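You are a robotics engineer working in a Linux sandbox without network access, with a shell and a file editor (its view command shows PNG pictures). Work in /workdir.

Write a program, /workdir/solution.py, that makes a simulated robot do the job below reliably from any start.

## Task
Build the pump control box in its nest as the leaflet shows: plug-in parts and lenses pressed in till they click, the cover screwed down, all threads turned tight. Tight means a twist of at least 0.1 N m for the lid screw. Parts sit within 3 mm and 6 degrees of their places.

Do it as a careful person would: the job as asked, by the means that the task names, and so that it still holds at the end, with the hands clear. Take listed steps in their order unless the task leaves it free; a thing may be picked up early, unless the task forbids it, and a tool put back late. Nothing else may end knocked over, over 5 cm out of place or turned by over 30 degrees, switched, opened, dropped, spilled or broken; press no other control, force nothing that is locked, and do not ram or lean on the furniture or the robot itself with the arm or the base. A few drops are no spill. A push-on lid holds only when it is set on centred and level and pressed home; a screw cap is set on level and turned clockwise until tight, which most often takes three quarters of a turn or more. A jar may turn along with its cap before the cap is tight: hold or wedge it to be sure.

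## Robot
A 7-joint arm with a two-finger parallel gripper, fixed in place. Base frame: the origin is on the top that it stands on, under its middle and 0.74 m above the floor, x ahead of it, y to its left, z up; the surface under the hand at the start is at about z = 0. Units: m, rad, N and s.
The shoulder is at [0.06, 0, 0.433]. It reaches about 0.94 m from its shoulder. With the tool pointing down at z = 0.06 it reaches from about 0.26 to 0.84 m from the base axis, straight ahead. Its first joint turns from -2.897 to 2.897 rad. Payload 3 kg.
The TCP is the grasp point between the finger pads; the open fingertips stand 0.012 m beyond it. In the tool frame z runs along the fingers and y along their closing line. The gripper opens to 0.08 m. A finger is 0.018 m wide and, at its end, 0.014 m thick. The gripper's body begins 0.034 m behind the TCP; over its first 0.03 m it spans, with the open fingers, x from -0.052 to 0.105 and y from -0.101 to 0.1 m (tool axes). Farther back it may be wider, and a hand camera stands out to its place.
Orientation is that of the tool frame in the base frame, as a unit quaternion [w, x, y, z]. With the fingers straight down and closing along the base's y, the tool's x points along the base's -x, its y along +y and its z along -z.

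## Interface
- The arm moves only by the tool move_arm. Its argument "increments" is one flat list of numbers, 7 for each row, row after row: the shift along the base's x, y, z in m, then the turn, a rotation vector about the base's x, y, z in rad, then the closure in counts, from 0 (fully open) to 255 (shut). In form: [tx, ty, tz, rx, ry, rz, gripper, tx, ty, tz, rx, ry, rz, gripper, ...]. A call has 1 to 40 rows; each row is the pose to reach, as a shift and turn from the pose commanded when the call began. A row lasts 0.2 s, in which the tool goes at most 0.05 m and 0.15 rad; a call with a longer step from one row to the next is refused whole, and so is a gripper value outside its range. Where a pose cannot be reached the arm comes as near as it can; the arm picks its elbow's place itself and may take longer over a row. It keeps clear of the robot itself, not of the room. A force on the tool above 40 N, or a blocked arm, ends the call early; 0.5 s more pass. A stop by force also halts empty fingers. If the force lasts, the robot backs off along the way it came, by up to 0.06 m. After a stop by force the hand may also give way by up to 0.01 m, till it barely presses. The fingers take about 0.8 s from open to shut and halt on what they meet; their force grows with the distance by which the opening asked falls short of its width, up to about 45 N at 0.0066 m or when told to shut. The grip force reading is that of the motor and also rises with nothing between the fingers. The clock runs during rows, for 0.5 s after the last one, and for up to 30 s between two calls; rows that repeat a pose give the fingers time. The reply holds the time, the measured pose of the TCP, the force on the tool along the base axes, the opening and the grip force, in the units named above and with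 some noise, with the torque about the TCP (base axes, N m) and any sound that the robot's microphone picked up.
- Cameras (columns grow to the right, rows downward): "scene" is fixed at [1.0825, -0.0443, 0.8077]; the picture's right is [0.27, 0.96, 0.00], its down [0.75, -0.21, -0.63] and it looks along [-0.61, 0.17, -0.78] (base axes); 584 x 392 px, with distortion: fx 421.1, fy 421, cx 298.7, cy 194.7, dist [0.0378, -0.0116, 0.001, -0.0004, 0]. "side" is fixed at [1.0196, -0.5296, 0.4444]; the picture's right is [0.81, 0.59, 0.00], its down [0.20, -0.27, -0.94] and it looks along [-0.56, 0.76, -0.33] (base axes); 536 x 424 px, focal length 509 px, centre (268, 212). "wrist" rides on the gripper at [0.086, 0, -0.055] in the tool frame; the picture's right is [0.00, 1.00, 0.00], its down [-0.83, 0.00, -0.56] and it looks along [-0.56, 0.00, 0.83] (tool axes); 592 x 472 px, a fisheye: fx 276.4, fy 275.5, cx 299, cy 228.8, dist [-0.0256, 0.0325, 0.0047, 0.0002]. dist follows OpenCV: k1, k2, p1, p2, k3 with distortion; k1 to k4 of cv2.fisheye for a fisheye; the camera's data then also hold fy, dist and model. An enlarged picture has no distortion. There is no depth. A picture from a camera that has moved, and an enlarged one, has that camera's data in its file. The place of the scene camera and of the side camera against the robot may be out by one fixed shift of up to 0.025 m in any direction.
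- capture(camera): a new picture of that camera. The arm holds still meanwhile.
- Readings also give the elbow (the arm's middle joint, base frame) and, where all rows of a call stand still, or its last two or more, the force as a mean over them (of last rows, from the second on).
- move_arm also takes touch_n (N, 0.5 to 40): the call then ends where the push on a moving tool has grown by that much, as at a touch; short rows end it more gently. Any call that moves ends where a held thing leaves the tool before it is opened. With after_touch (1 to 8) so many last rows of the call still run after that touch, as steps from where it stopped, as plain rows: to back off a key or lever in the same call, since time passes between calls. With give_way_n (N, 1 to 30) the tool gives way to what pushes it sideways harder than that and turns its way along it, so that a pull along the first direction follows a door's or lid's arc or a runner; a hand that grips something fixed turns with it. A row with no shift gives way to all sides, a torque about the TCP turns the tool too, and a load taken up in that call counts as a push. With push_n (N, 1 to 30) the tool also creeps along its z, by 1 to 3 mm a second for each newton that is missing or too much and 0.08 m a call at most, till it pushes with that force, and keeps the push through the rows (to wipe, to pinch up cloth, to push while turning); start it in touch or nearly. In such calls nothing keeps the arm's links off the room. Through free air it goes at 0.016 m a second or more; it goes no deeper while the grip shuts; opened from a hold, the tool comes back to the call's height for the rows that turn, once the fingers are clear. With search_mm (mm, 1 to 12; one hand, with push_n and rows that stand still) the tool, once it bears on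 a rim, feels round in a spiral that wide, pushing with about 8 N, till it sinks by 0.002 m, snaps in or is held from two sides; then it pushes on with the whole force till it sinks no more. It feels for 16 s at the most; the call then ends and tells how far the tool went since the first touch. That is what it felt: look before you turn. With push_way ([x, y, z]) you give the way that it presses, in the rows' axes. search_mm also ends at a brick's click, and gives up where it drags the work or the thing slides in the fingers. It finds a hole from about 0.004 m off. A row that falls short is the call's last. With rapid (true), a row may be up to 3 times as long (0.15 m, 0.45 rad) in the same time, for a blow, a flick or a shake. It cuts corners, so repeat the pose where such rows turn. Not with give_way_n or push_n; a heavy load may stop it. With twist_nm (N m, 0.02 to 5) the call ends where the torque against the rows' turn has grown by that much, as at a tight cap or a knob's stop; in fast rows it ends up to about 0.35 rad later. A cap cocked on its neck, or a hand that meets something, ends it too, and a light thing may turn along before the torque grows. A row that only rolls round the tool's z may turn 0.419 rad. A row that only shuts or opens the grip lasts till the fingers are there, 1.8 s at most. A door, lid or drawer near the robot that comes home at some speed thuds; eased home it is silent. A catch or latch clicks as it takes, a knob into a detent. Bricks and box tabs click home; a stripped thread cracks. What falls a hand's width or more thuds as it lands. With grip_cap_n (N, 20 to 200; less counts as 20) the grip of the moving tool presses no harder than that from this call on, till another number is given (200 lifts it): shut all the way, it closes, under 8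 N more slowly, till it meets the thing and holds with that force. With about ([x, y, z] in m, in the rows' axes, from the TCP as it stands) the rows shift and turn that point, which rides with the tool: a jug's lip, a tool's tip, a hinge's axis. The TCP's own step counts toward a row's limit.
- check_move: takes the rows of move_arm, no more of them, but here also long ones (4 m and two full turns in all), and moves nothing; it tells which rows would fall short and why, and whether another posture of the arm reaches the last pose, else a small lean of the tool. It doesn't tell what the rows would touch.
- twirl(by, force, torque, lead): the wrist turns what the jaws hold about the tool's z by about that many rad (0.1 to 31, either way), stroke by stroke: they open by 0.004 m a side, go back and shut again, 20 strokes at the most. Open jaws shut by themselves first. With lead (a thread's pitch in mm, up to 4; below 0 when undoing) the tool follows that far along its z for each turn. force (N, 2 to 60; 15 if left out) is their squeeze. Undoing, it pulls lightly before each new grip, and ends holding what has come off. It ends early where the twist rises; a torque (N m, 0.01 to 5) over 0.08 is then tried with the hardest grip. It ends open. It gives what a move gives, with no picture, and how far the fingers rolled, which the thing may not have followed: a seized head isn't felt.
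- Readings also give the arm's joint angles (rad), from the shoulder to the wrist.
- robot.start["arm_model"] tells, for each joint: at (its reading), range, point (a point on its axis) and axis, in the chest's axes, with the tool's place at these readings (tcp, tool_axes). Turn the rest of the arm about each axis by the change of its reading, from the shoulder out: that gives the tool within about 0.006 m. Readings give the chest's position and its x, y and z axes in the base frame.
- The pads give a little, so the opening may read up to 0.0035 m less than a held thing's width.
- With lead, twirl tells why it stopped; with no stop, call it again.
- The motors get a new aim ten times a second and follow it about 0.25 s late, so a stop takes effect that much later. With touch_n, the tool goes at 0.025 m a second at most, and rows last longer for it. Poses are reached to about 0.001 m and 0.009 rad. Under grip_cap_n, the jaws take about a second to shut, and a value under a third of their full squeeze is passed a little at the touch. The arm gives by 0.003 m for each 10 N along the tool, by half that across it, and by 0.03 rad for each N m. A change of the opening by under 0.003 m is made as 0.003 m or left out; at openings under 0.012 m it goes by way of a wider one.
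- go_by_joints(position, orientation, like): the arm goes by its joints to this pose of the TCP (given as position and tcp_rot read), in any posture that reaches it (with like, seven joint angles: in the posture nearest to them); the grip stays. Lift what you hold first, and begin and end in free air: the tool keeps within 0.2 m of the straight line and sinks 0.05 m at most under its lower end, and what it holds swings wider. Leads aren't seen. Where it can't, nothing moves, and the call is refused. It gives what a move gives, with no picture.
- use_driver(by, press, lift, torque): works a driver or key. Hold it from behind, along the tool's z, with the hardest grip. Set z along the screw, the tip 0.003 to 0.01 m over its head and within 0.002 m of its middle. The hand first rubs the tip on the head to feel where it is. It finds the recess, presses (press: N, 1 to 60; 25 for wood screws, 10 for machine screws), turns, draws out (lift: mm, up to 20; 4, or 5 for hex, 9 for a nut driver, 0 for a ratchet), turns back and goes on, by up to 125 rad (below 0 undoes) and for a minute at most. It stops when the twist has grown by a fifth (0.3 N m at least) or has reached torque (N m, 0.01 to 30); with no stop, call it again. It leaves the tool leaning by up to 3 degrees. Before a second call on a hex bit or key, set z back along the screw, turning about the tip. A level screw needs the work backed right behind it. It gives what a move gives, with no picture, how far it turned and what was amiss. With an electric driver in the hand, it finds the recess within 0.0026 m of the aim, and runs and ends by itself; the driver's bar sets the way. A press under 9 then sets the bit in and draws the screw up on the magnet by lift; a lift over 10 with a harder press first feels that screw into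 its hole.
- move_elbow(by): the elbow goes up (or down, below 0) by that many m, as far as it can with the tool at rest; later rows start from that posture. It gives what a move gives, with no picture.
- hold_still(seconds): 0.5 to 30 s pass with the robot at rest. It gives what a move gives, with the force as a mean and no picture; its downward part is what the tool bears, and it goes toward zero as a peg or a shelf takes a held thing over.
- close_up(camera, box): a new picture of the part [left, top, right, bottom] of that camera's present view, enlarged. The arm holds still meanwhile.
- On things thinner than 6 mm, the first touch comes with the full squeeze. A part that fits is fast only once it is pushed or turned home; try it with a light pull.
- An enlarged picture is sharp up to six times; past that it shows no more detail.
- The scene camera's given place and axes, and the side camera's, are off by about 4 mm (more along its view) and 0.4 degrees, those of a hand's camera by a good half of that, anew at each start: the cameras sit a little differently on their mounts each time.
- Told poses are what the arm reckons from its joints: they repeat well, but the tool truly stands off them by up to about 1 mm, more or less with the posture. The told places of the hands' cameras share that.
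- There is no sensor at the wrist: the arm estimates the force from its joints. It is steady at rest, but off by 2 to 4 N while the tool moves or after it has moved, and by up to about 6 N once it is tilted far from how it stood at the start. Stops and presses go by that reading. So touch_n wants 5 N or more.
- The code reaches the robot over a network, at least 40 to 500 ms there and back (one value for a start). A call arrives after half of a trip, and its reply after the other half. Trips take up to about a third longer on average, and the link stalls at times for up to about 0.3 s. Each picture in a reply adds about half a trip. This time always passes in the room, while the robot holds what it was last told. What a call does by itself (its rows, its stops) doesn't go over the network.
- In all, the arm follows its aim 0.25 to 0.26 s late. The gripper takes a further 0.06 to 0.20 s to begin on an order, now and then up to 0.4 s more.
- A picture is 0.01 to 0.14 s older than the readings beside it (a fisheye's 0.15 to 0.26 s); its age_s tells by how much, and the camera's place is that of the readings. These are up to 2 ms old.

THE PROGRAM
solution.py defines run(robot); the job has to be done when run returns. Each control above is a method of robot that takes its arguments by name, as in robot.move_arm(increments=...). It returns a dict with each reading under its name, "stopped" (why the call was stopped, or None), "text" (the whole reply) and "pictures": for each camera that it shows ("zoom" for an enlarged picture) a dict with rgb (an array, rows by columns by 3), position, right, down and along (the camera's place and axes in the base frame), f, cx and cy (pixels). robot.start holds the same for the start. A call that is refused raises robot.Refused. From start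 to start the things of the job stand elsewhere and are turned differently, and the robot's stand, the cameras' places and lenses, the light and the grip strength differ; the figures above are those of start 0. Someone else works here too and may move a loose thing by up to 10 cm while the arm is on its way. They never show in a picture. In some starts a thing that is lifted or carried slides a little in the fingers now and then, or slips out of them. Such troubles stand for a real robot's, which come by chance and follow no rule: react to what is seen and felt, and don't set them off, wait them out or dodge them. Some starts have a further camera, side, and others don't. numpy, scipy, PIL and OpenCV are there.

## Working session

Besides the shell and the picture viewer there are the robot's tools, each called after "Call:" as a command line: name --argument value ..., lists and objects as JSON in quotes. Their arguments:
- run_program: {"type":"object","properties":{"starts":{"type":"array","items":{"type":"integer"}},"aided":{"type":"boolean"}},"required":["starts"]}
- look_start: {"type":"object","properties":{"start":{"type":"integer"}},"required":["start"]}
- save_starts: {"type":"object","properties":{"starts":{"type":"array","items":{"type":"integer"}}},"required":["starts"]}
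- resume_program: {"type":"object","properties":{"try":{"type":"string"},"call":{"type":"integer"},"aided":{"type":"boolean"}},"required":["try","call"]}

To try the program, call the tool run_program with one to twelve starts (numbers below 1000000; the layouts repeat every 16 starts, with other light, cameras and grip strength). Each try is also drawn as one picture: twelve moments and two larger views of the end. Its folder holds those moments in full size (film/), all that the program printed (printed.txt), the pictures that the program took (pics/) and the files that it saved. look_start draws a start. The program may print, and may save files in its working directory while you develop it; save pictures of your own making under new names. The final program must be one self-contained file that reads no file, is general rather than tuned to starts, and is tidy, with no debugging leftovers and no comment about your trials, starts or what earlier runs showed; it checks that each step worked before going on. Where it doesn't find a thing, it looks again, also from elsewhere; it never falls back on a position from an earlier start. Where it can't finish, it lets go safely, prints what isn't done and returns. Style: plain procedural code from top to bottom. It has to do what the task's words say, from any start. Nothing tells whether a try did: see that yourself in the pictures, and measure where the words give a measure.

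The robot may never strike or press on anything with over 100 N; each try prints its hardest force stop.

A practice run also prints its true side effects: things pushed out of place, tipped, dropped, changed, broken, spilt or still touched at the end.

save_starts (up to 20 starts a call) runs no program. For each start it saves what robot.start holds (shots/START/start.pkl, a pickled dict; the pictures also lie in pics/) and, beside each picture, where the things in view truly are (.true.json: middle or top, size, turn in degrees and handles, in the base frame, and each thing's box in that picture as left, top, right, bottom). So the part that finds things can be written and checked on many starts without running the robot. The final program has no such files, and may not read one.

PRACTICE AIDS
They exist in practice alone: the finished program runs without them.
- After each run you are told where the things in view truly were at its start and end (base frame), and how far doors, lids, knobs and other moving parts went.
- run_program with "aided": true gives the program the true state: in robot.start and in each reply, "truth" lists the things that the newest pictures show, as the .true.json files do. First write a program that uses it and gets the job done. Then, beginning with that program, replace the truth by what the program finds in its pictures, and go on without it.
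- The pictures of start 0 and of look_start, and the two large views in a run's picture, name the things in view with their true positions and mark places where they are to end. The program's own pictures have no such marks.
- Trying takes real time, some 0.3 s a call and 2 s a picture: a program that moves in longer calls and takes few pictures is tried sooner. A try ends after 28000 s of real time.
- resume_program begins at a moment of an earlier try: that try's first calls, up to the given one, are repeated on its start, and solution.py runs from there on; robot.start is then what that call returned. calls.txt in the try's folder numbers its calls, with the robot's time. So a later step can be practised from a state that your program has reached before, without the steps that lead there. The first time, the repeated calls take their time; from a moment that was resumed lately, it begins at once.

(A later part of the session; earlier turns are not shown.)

```bash
cd /workdir; md5sum solution.py /tmp/final_053.py runs/054_start136/solution.py; python3 - <<'E'
import cv2,glob,numpy as np
ims=[]
for d in sorted(glob.glob('runs/054_start*')):
    im=cv2.imread(d+'/film.png')[600:1000,700:1220].copy()
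    cv2.putText(im,d[-3:],(4,26),0,0.9,(0,0,0),5); cv2.putText(im,d[-3:],(4,26),0,0.9,(0,255,255),2); ims.append(im)
cv2.imwrite('pics/end054.png',np.vstack([np.hstack(ims[i:i+4]) for i in range(0,12,4)]))
E
for s in 137 138 141; do echo "== $s"; ls runs/054_start$s/film; ls runs/054_start$s/pics | grep png | sort -n | tr '\n' ' '; echo; done; grep -v -E "s (move_arm|hold_still|close_up|capture|move_elbow|twirl)$" runs/054_start137/calls.txt | head
```

```text
9f6072534c956a3667f4306d6f412e12  solution.py
9f6072534c956a3667f4306d6f412e12  /tmp/final_053.py
9f6072534c956a3667f4306d6f412e12  runs/054_start136/solution.py
== 137
00_0s.png
01_33s.png
02_98s.png
03_140s.png
04_225s.png
05_314s.png
06_486s.png
07_669s.png
08_834s.png
09_974s.png
10_1200s.png
11_1338s.png
000_scene.png 000_side.png 000_wrist.png 005_wrist.png 008_zoom.png 013_zoom.png 019_zoom.png 023_wrist.png 027_wrist.png 031_wrist.png 036_wrist.png 040_zoom.png 044_zoom.png 048_zoom.png 053_zoom.png 057_zoom.png 062_zoom.png 067_zoom.png 072_zoom.png 076_zoom.png 084_zoom.png 099_zoom.png 103_zoom.png 111_zoom.png 123_zoom.png 129_zoom.png 138_zoom.png 152_zoom.png 155_wrist.png 163_wrist.png 183_wrist.png 198_zoom.png 205_zoom.png 227_zoom.png 232_zoom.png 246_zoom.png 249_zoom.png 254_zoom.png 258_zoom.png 263_zoom.png 270_zoom.png 292_zoom.png 299_zoom.png 316_zoom.png 324_zoom.png 338_zoom.png 346_zoom.png 360_zoom.png 368_zoom.png 384_zoom.png 392_zoom.png 412_zoom.png 419_zoom.png 438_zoom.png 441_zoom.png 444_zoom.png 448_zoom.png 452_wrist.png 460_wrist.png 470_wrist.png 483_zoom.png 490_zoom.png 502_zoom.png 602_zoom.png 609_zoom.png 624_zoom.png 729_zoom.png 737_zoom.png 753_zoom.png 760_zoom.png 
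== 138
00_0s.png
01_49s.png
02_105s.png
03_169s.png
04_284s.png
05_443s.png
06_615s.png
07_849s.png
08_1068s.png
09_1316s.png
10_1538s.png
11_1817s.png
000_scene.png 000_side.png 000_wrist.png 005_wrist.png 009_zoom.png 013_zoom.png 019_zoom.png 023_wrist.png 027_wrist.png 031_wrist.png 036_wrist.png 040_zoom.png 044_zoom.png 048_zoom.png 053_zoom.png 057_zoom.png 062_zoom.png 067_zoom.png 072_zoom.png 076_zoom.png 085_zoom.png 098_zoom.png 104_zoom.png 114_zoom.png 117_zoom.png 121_zoom.png 124_zoom.png 128_zoom.png 136_zoom.png 157_zoom.png 161_zoom.png 174_zoom.png 179_zoom.png 183_zoom.png 187_zoom.png 190_zoom.png 198_zoom.png 216_zoom.png 220_wrist.png 227_wrist.png 243_wrist.png 249_wrist.png 252_wrist.png 255_wrist.png 259_zoom.png 262_zoom.png 267_zoom.png 270_zoom.png 274_zoom.png 277_zoom.png 280_zoom.png 283_zoom.png 287_wrist.png 294_wrist.png 315_wrist.png 329_zoom.png 336_zoom.png 352_zoom.png 367_zoom.png 372_zoom.png 375_zoom.png 379_zoom.png 382_zoom.png 389_zoom.png 409_zoom.png 417_zoom.png 429_zoom.png 436_zoom.png 453_zoom.png 457_zoom.png 471_zoom.png 476_zoom.png 479_zoom.png 482_zoom.png 486_zoom.png 493_zoom.png 506_zoom.png 514_zoom.png 535_zoom.png 543_zoom.png 555_zoom.png 562_zoom.png 582_wrist.png 591_wrist.png 605_wrist.png 618_zoom.png 625_zoom.png 635_zoom.png 734_zoom.png 741_zoom.png 752_zoom.png 852_zoom.png 859_zoom.png 873_zoom.png 880_zoom.png 
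== 141
00_0s.png
01_51s.png
02_100s.png
03_157s.png
04_221s.png
05_359s.png
06_496s.png
07_756s.png
08_896s.png
09_1103s.png
10_1289s.png
11_1581s.png
000_scene.png 000_side.png 000_wrist.png 006_wrist.png 010_zoom.png 014_zoom.png 019_zoom.png 023_wrist.png 027_wrist.png 032_wrist.png 037_wrist.png 041_zoom.png 045_zoom.png 049_zoom.png 054_zoom.png 058_zoom.png 062_zoom.png 067_zoom.png 072_zoom.png 075_zoom.png 084_zoom.png 098_zoom.png 102_zoom.png 110_zoom.png 123_zoom.png 126_zoom.png 141_zoom.png 144_zoom.png 148_zoom.png 151_zoom.png 155_zoom.png 163_zoom.png 181_zoom.png 184_wrist.png 192_wrist.png 209_wrist.png 227_zoom.png 234_zoom.png 250_zoom.png 258_zoom.png 273_zoom.png 281_zoom.png 297_zoom.png 304_zoom.png 320_zoom.png 335_zoom.png 339_zoom.png 344_zoom.png 347_zoom.png 352_zoom.png 366_zoom.png 369_zoom.png 372_zoom.png 375_zoom.png 381_zoom.png 391_zoom.png 394_zoom.png 398_zoom.png 402_zoom.png 407_zoom.png 421_zoom.png 424_zoom.png 428_zoom.png 431_zoom.png 434_zoom.png 450_zoom.png 453_zoom.png 456_zoom.png 459_zoom.png 465_zoom.png 472_zoom.png 486_zoom.png 493_zoom.png 513_zoom.png 521_zoom.png 534_zoom.png 541_zoom.png 564_zoom.png 567_zoom.png 570_zoom.png 574_zoom.png 583_wrist.png 592_wrist.png 606_wrist.png 621_zoom.png 628_zoom.png 637_zoom.png 743_zoom.png 750_zoom.png 758_zoom.png 861_zoom.png 869_zoom.png 881_zoom.png 888_zoom.png 
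```

View /workdir/pics/end054.png

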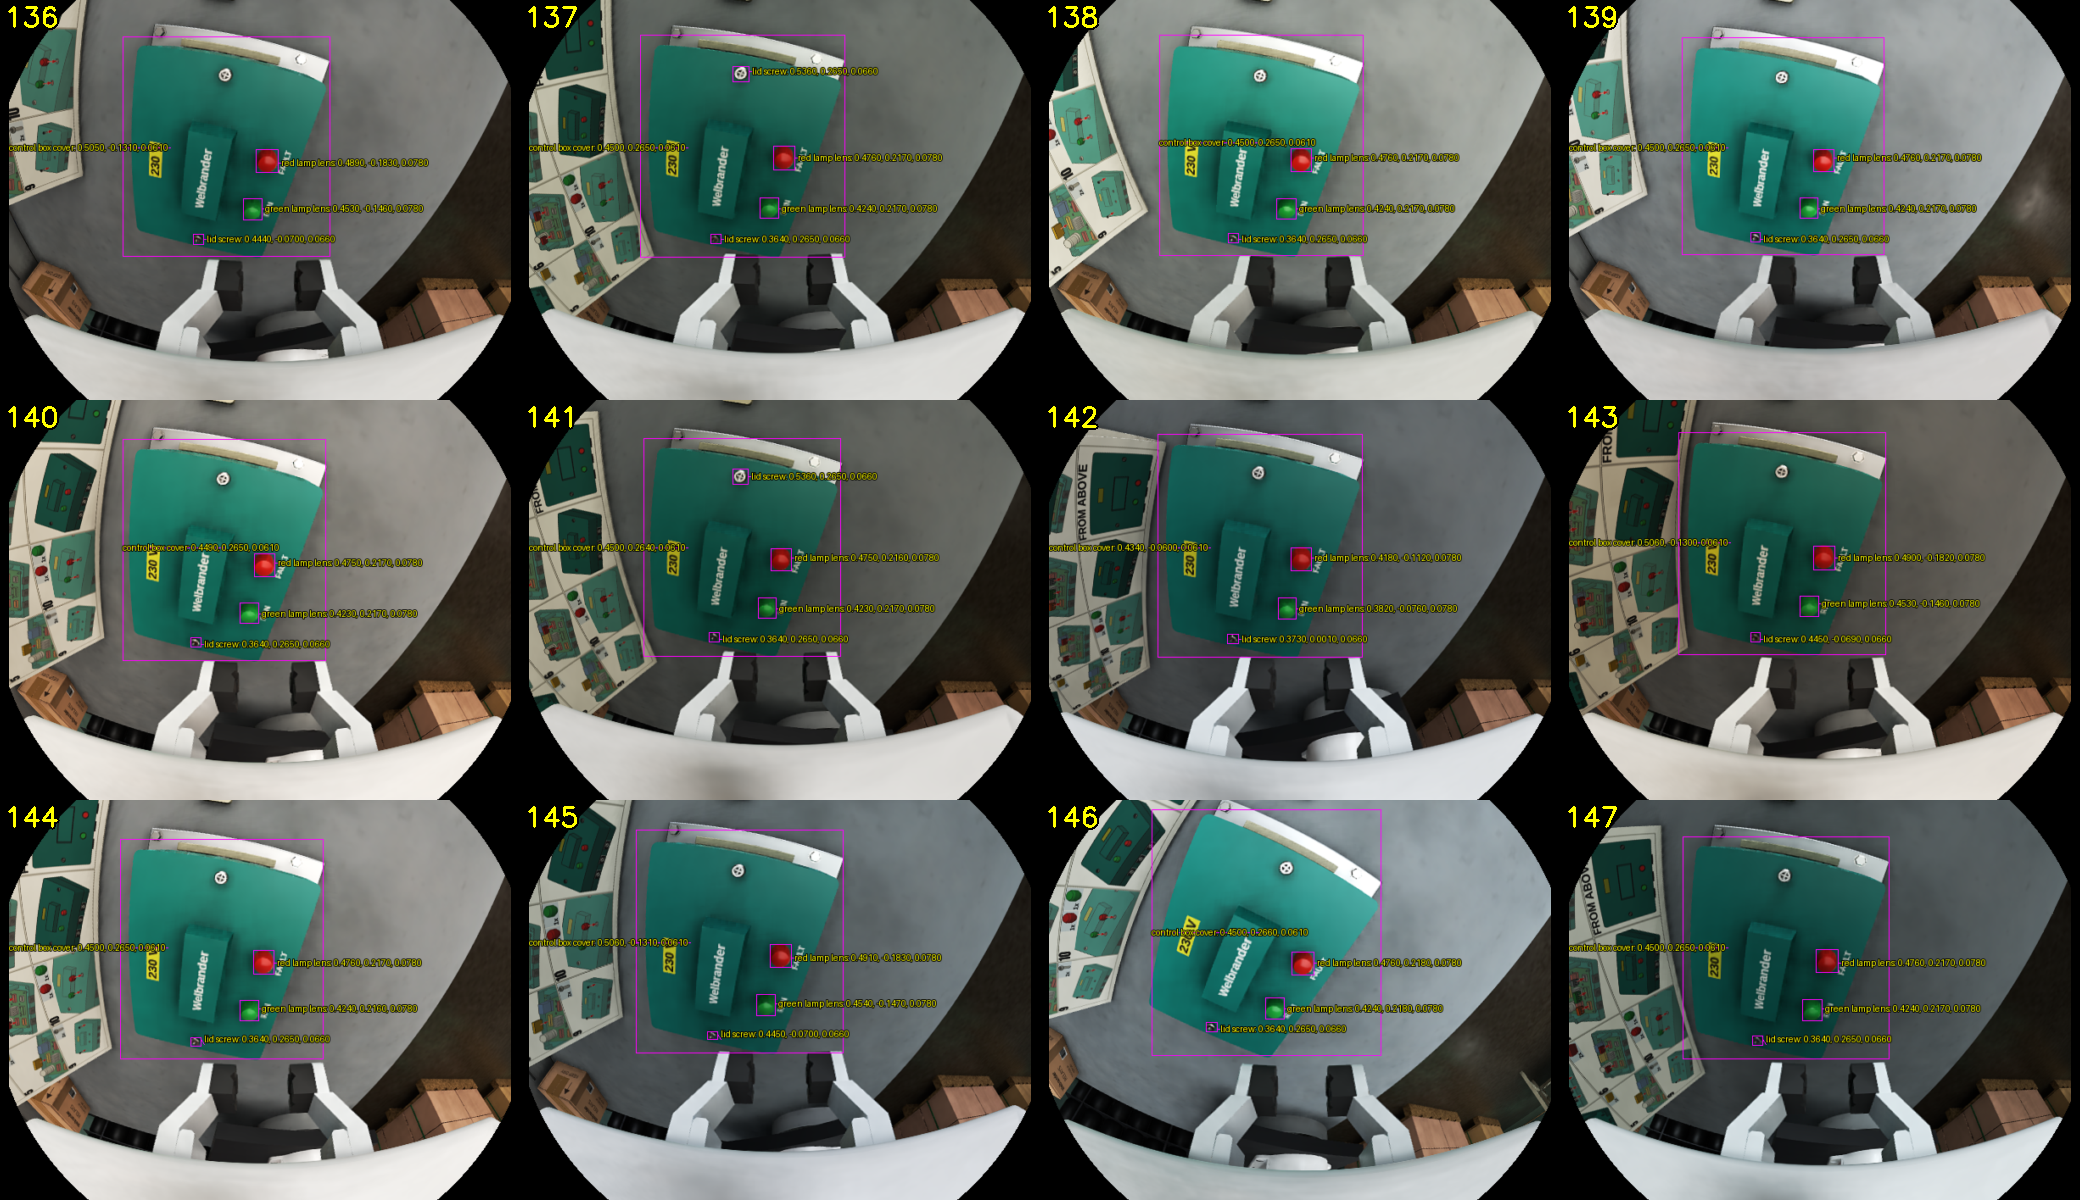

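```bash
cd /workdir; timeout 30 python3 - <<'E'
import cv2,numpy as np
ims=[]
for s,n in ((137,'441_zoom'),(137,'444_zoom'),(141,'567_zoom'),(141,'570_zoom'),(138,'114_zoom'),(138,'121_zoom'),(138,'243_wrist'),(138,'267_zoom')):
    im=cv2.imread(f'runs/054_start{s}/pics/{n}.png'); im=cv2.resize(im,(480,480),interpolation=cv2.INTER_AREA)
    t=f'{s} {n}'; cv2.putText(im,t,(4,24),0,0.8,(0,0,0),5); cv2.putText(im,t,(4,24),0,0.8,(0,255,255),2); ims.append(im)
cv2.imwrite('pics/in054.png',np.vstack([np.hstack(ims[:4]),np.hstack(ims[4:])]))
E
```

```text
(no output)
```

View /workdir/pics/in054.png

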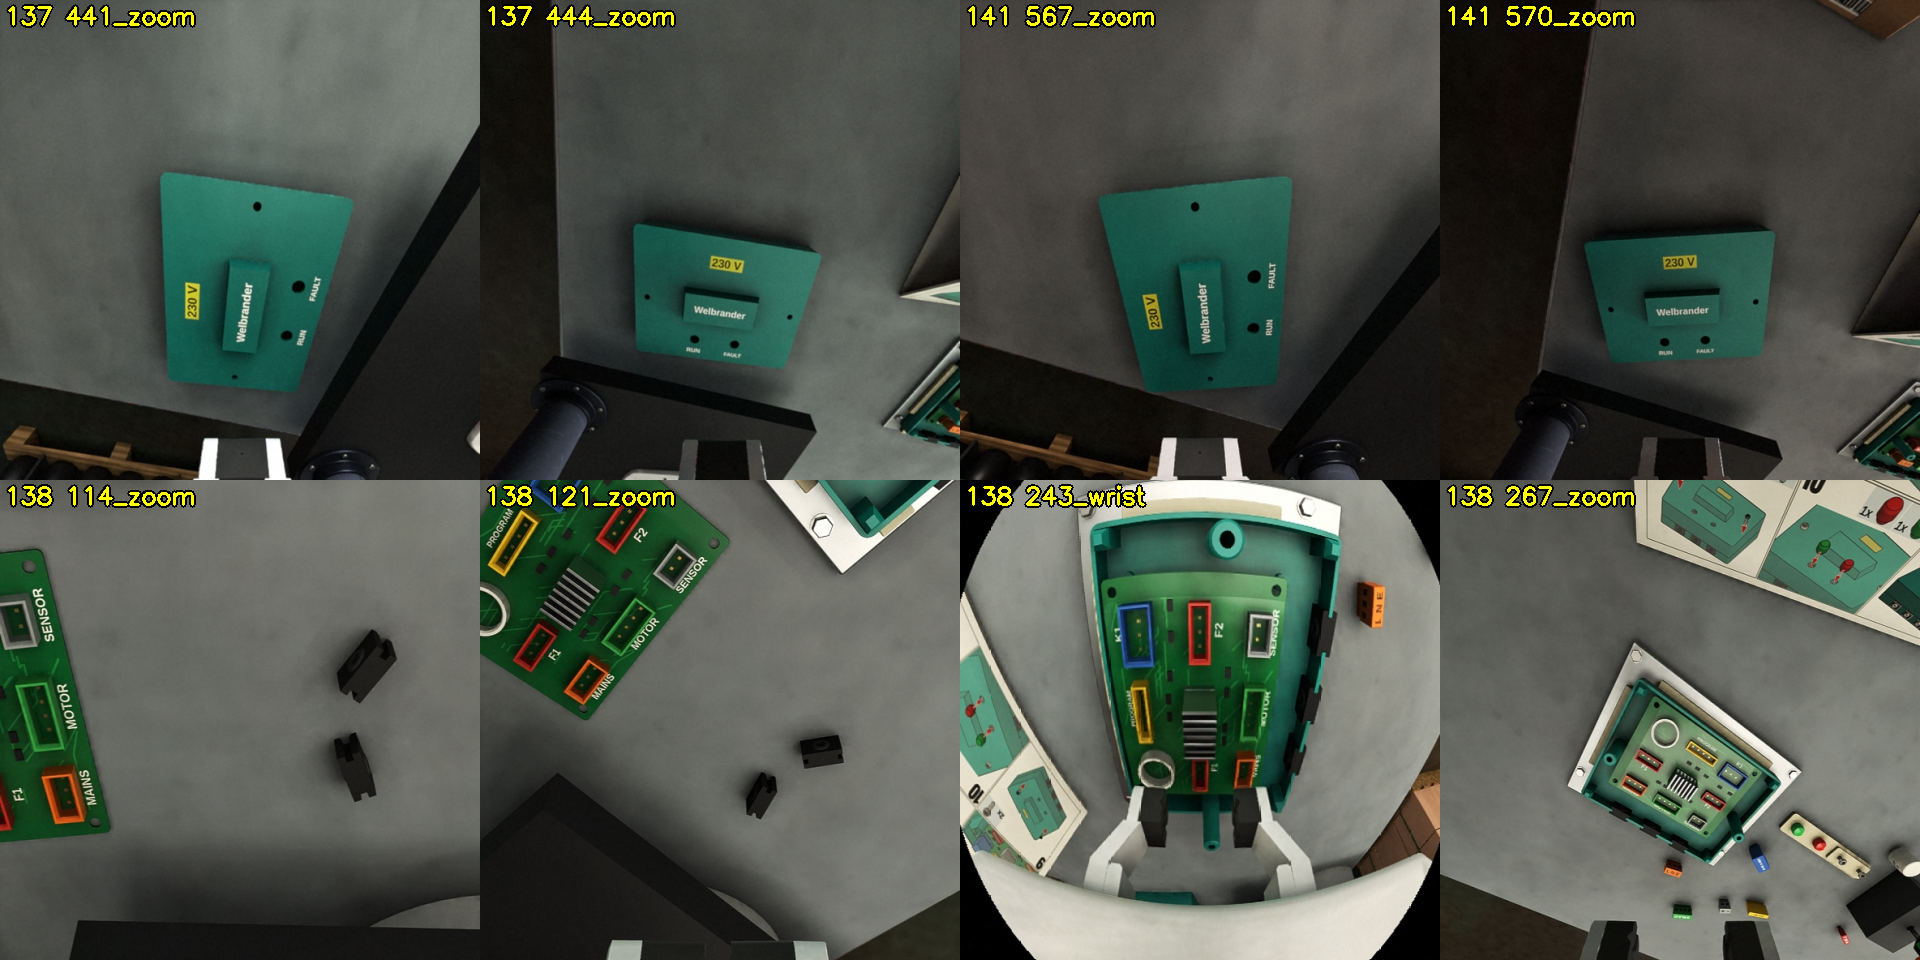

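```bash
cd /workdir; timeout 30 python3 - <<'E'
import cv2,numpy as np
ims=[]
for s,n in ((137,'392_zoom'),(137,'419_zoom'),(141,'521_zoom'),(141,'541_zoom')):
    im=cv2.imread(f'runs/054_start{s}/pics/{n}.png'); im=cv2.resize(im,(500,500),interpolation=cv2.INTER_AREA)
    t=f'{s} {n}'; cv2.putText(im,t,(4,24),0,0.8,(0,0,0),5); cv2.putText(im,t,(4,24),0,0.8,(0,255,255),2); ims.append(im)
cv2.imwrite('pics/in054b.png',np.hstack(ims))
E
md5sum solution.py
```

```text
9f6072534c956a3667f4306d6f412e12  solution.py
```

View /workdir/pics/in054b.png

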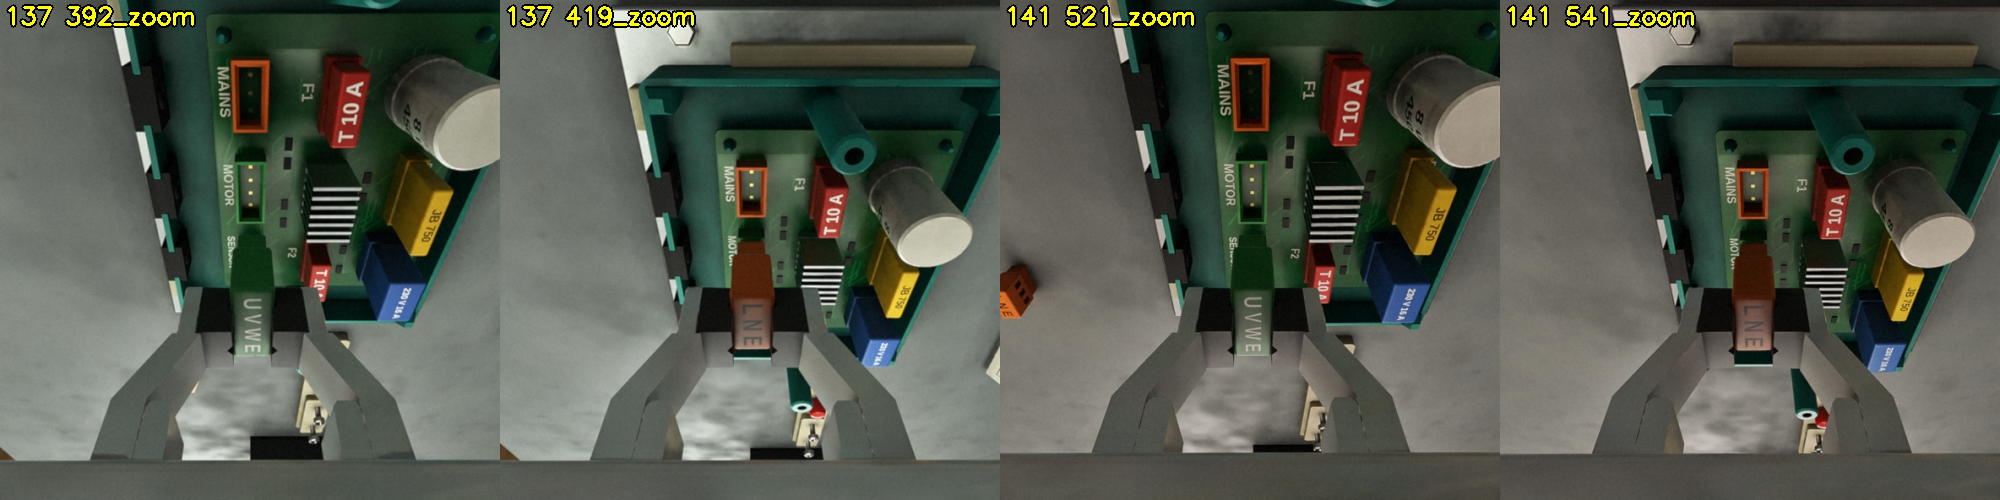

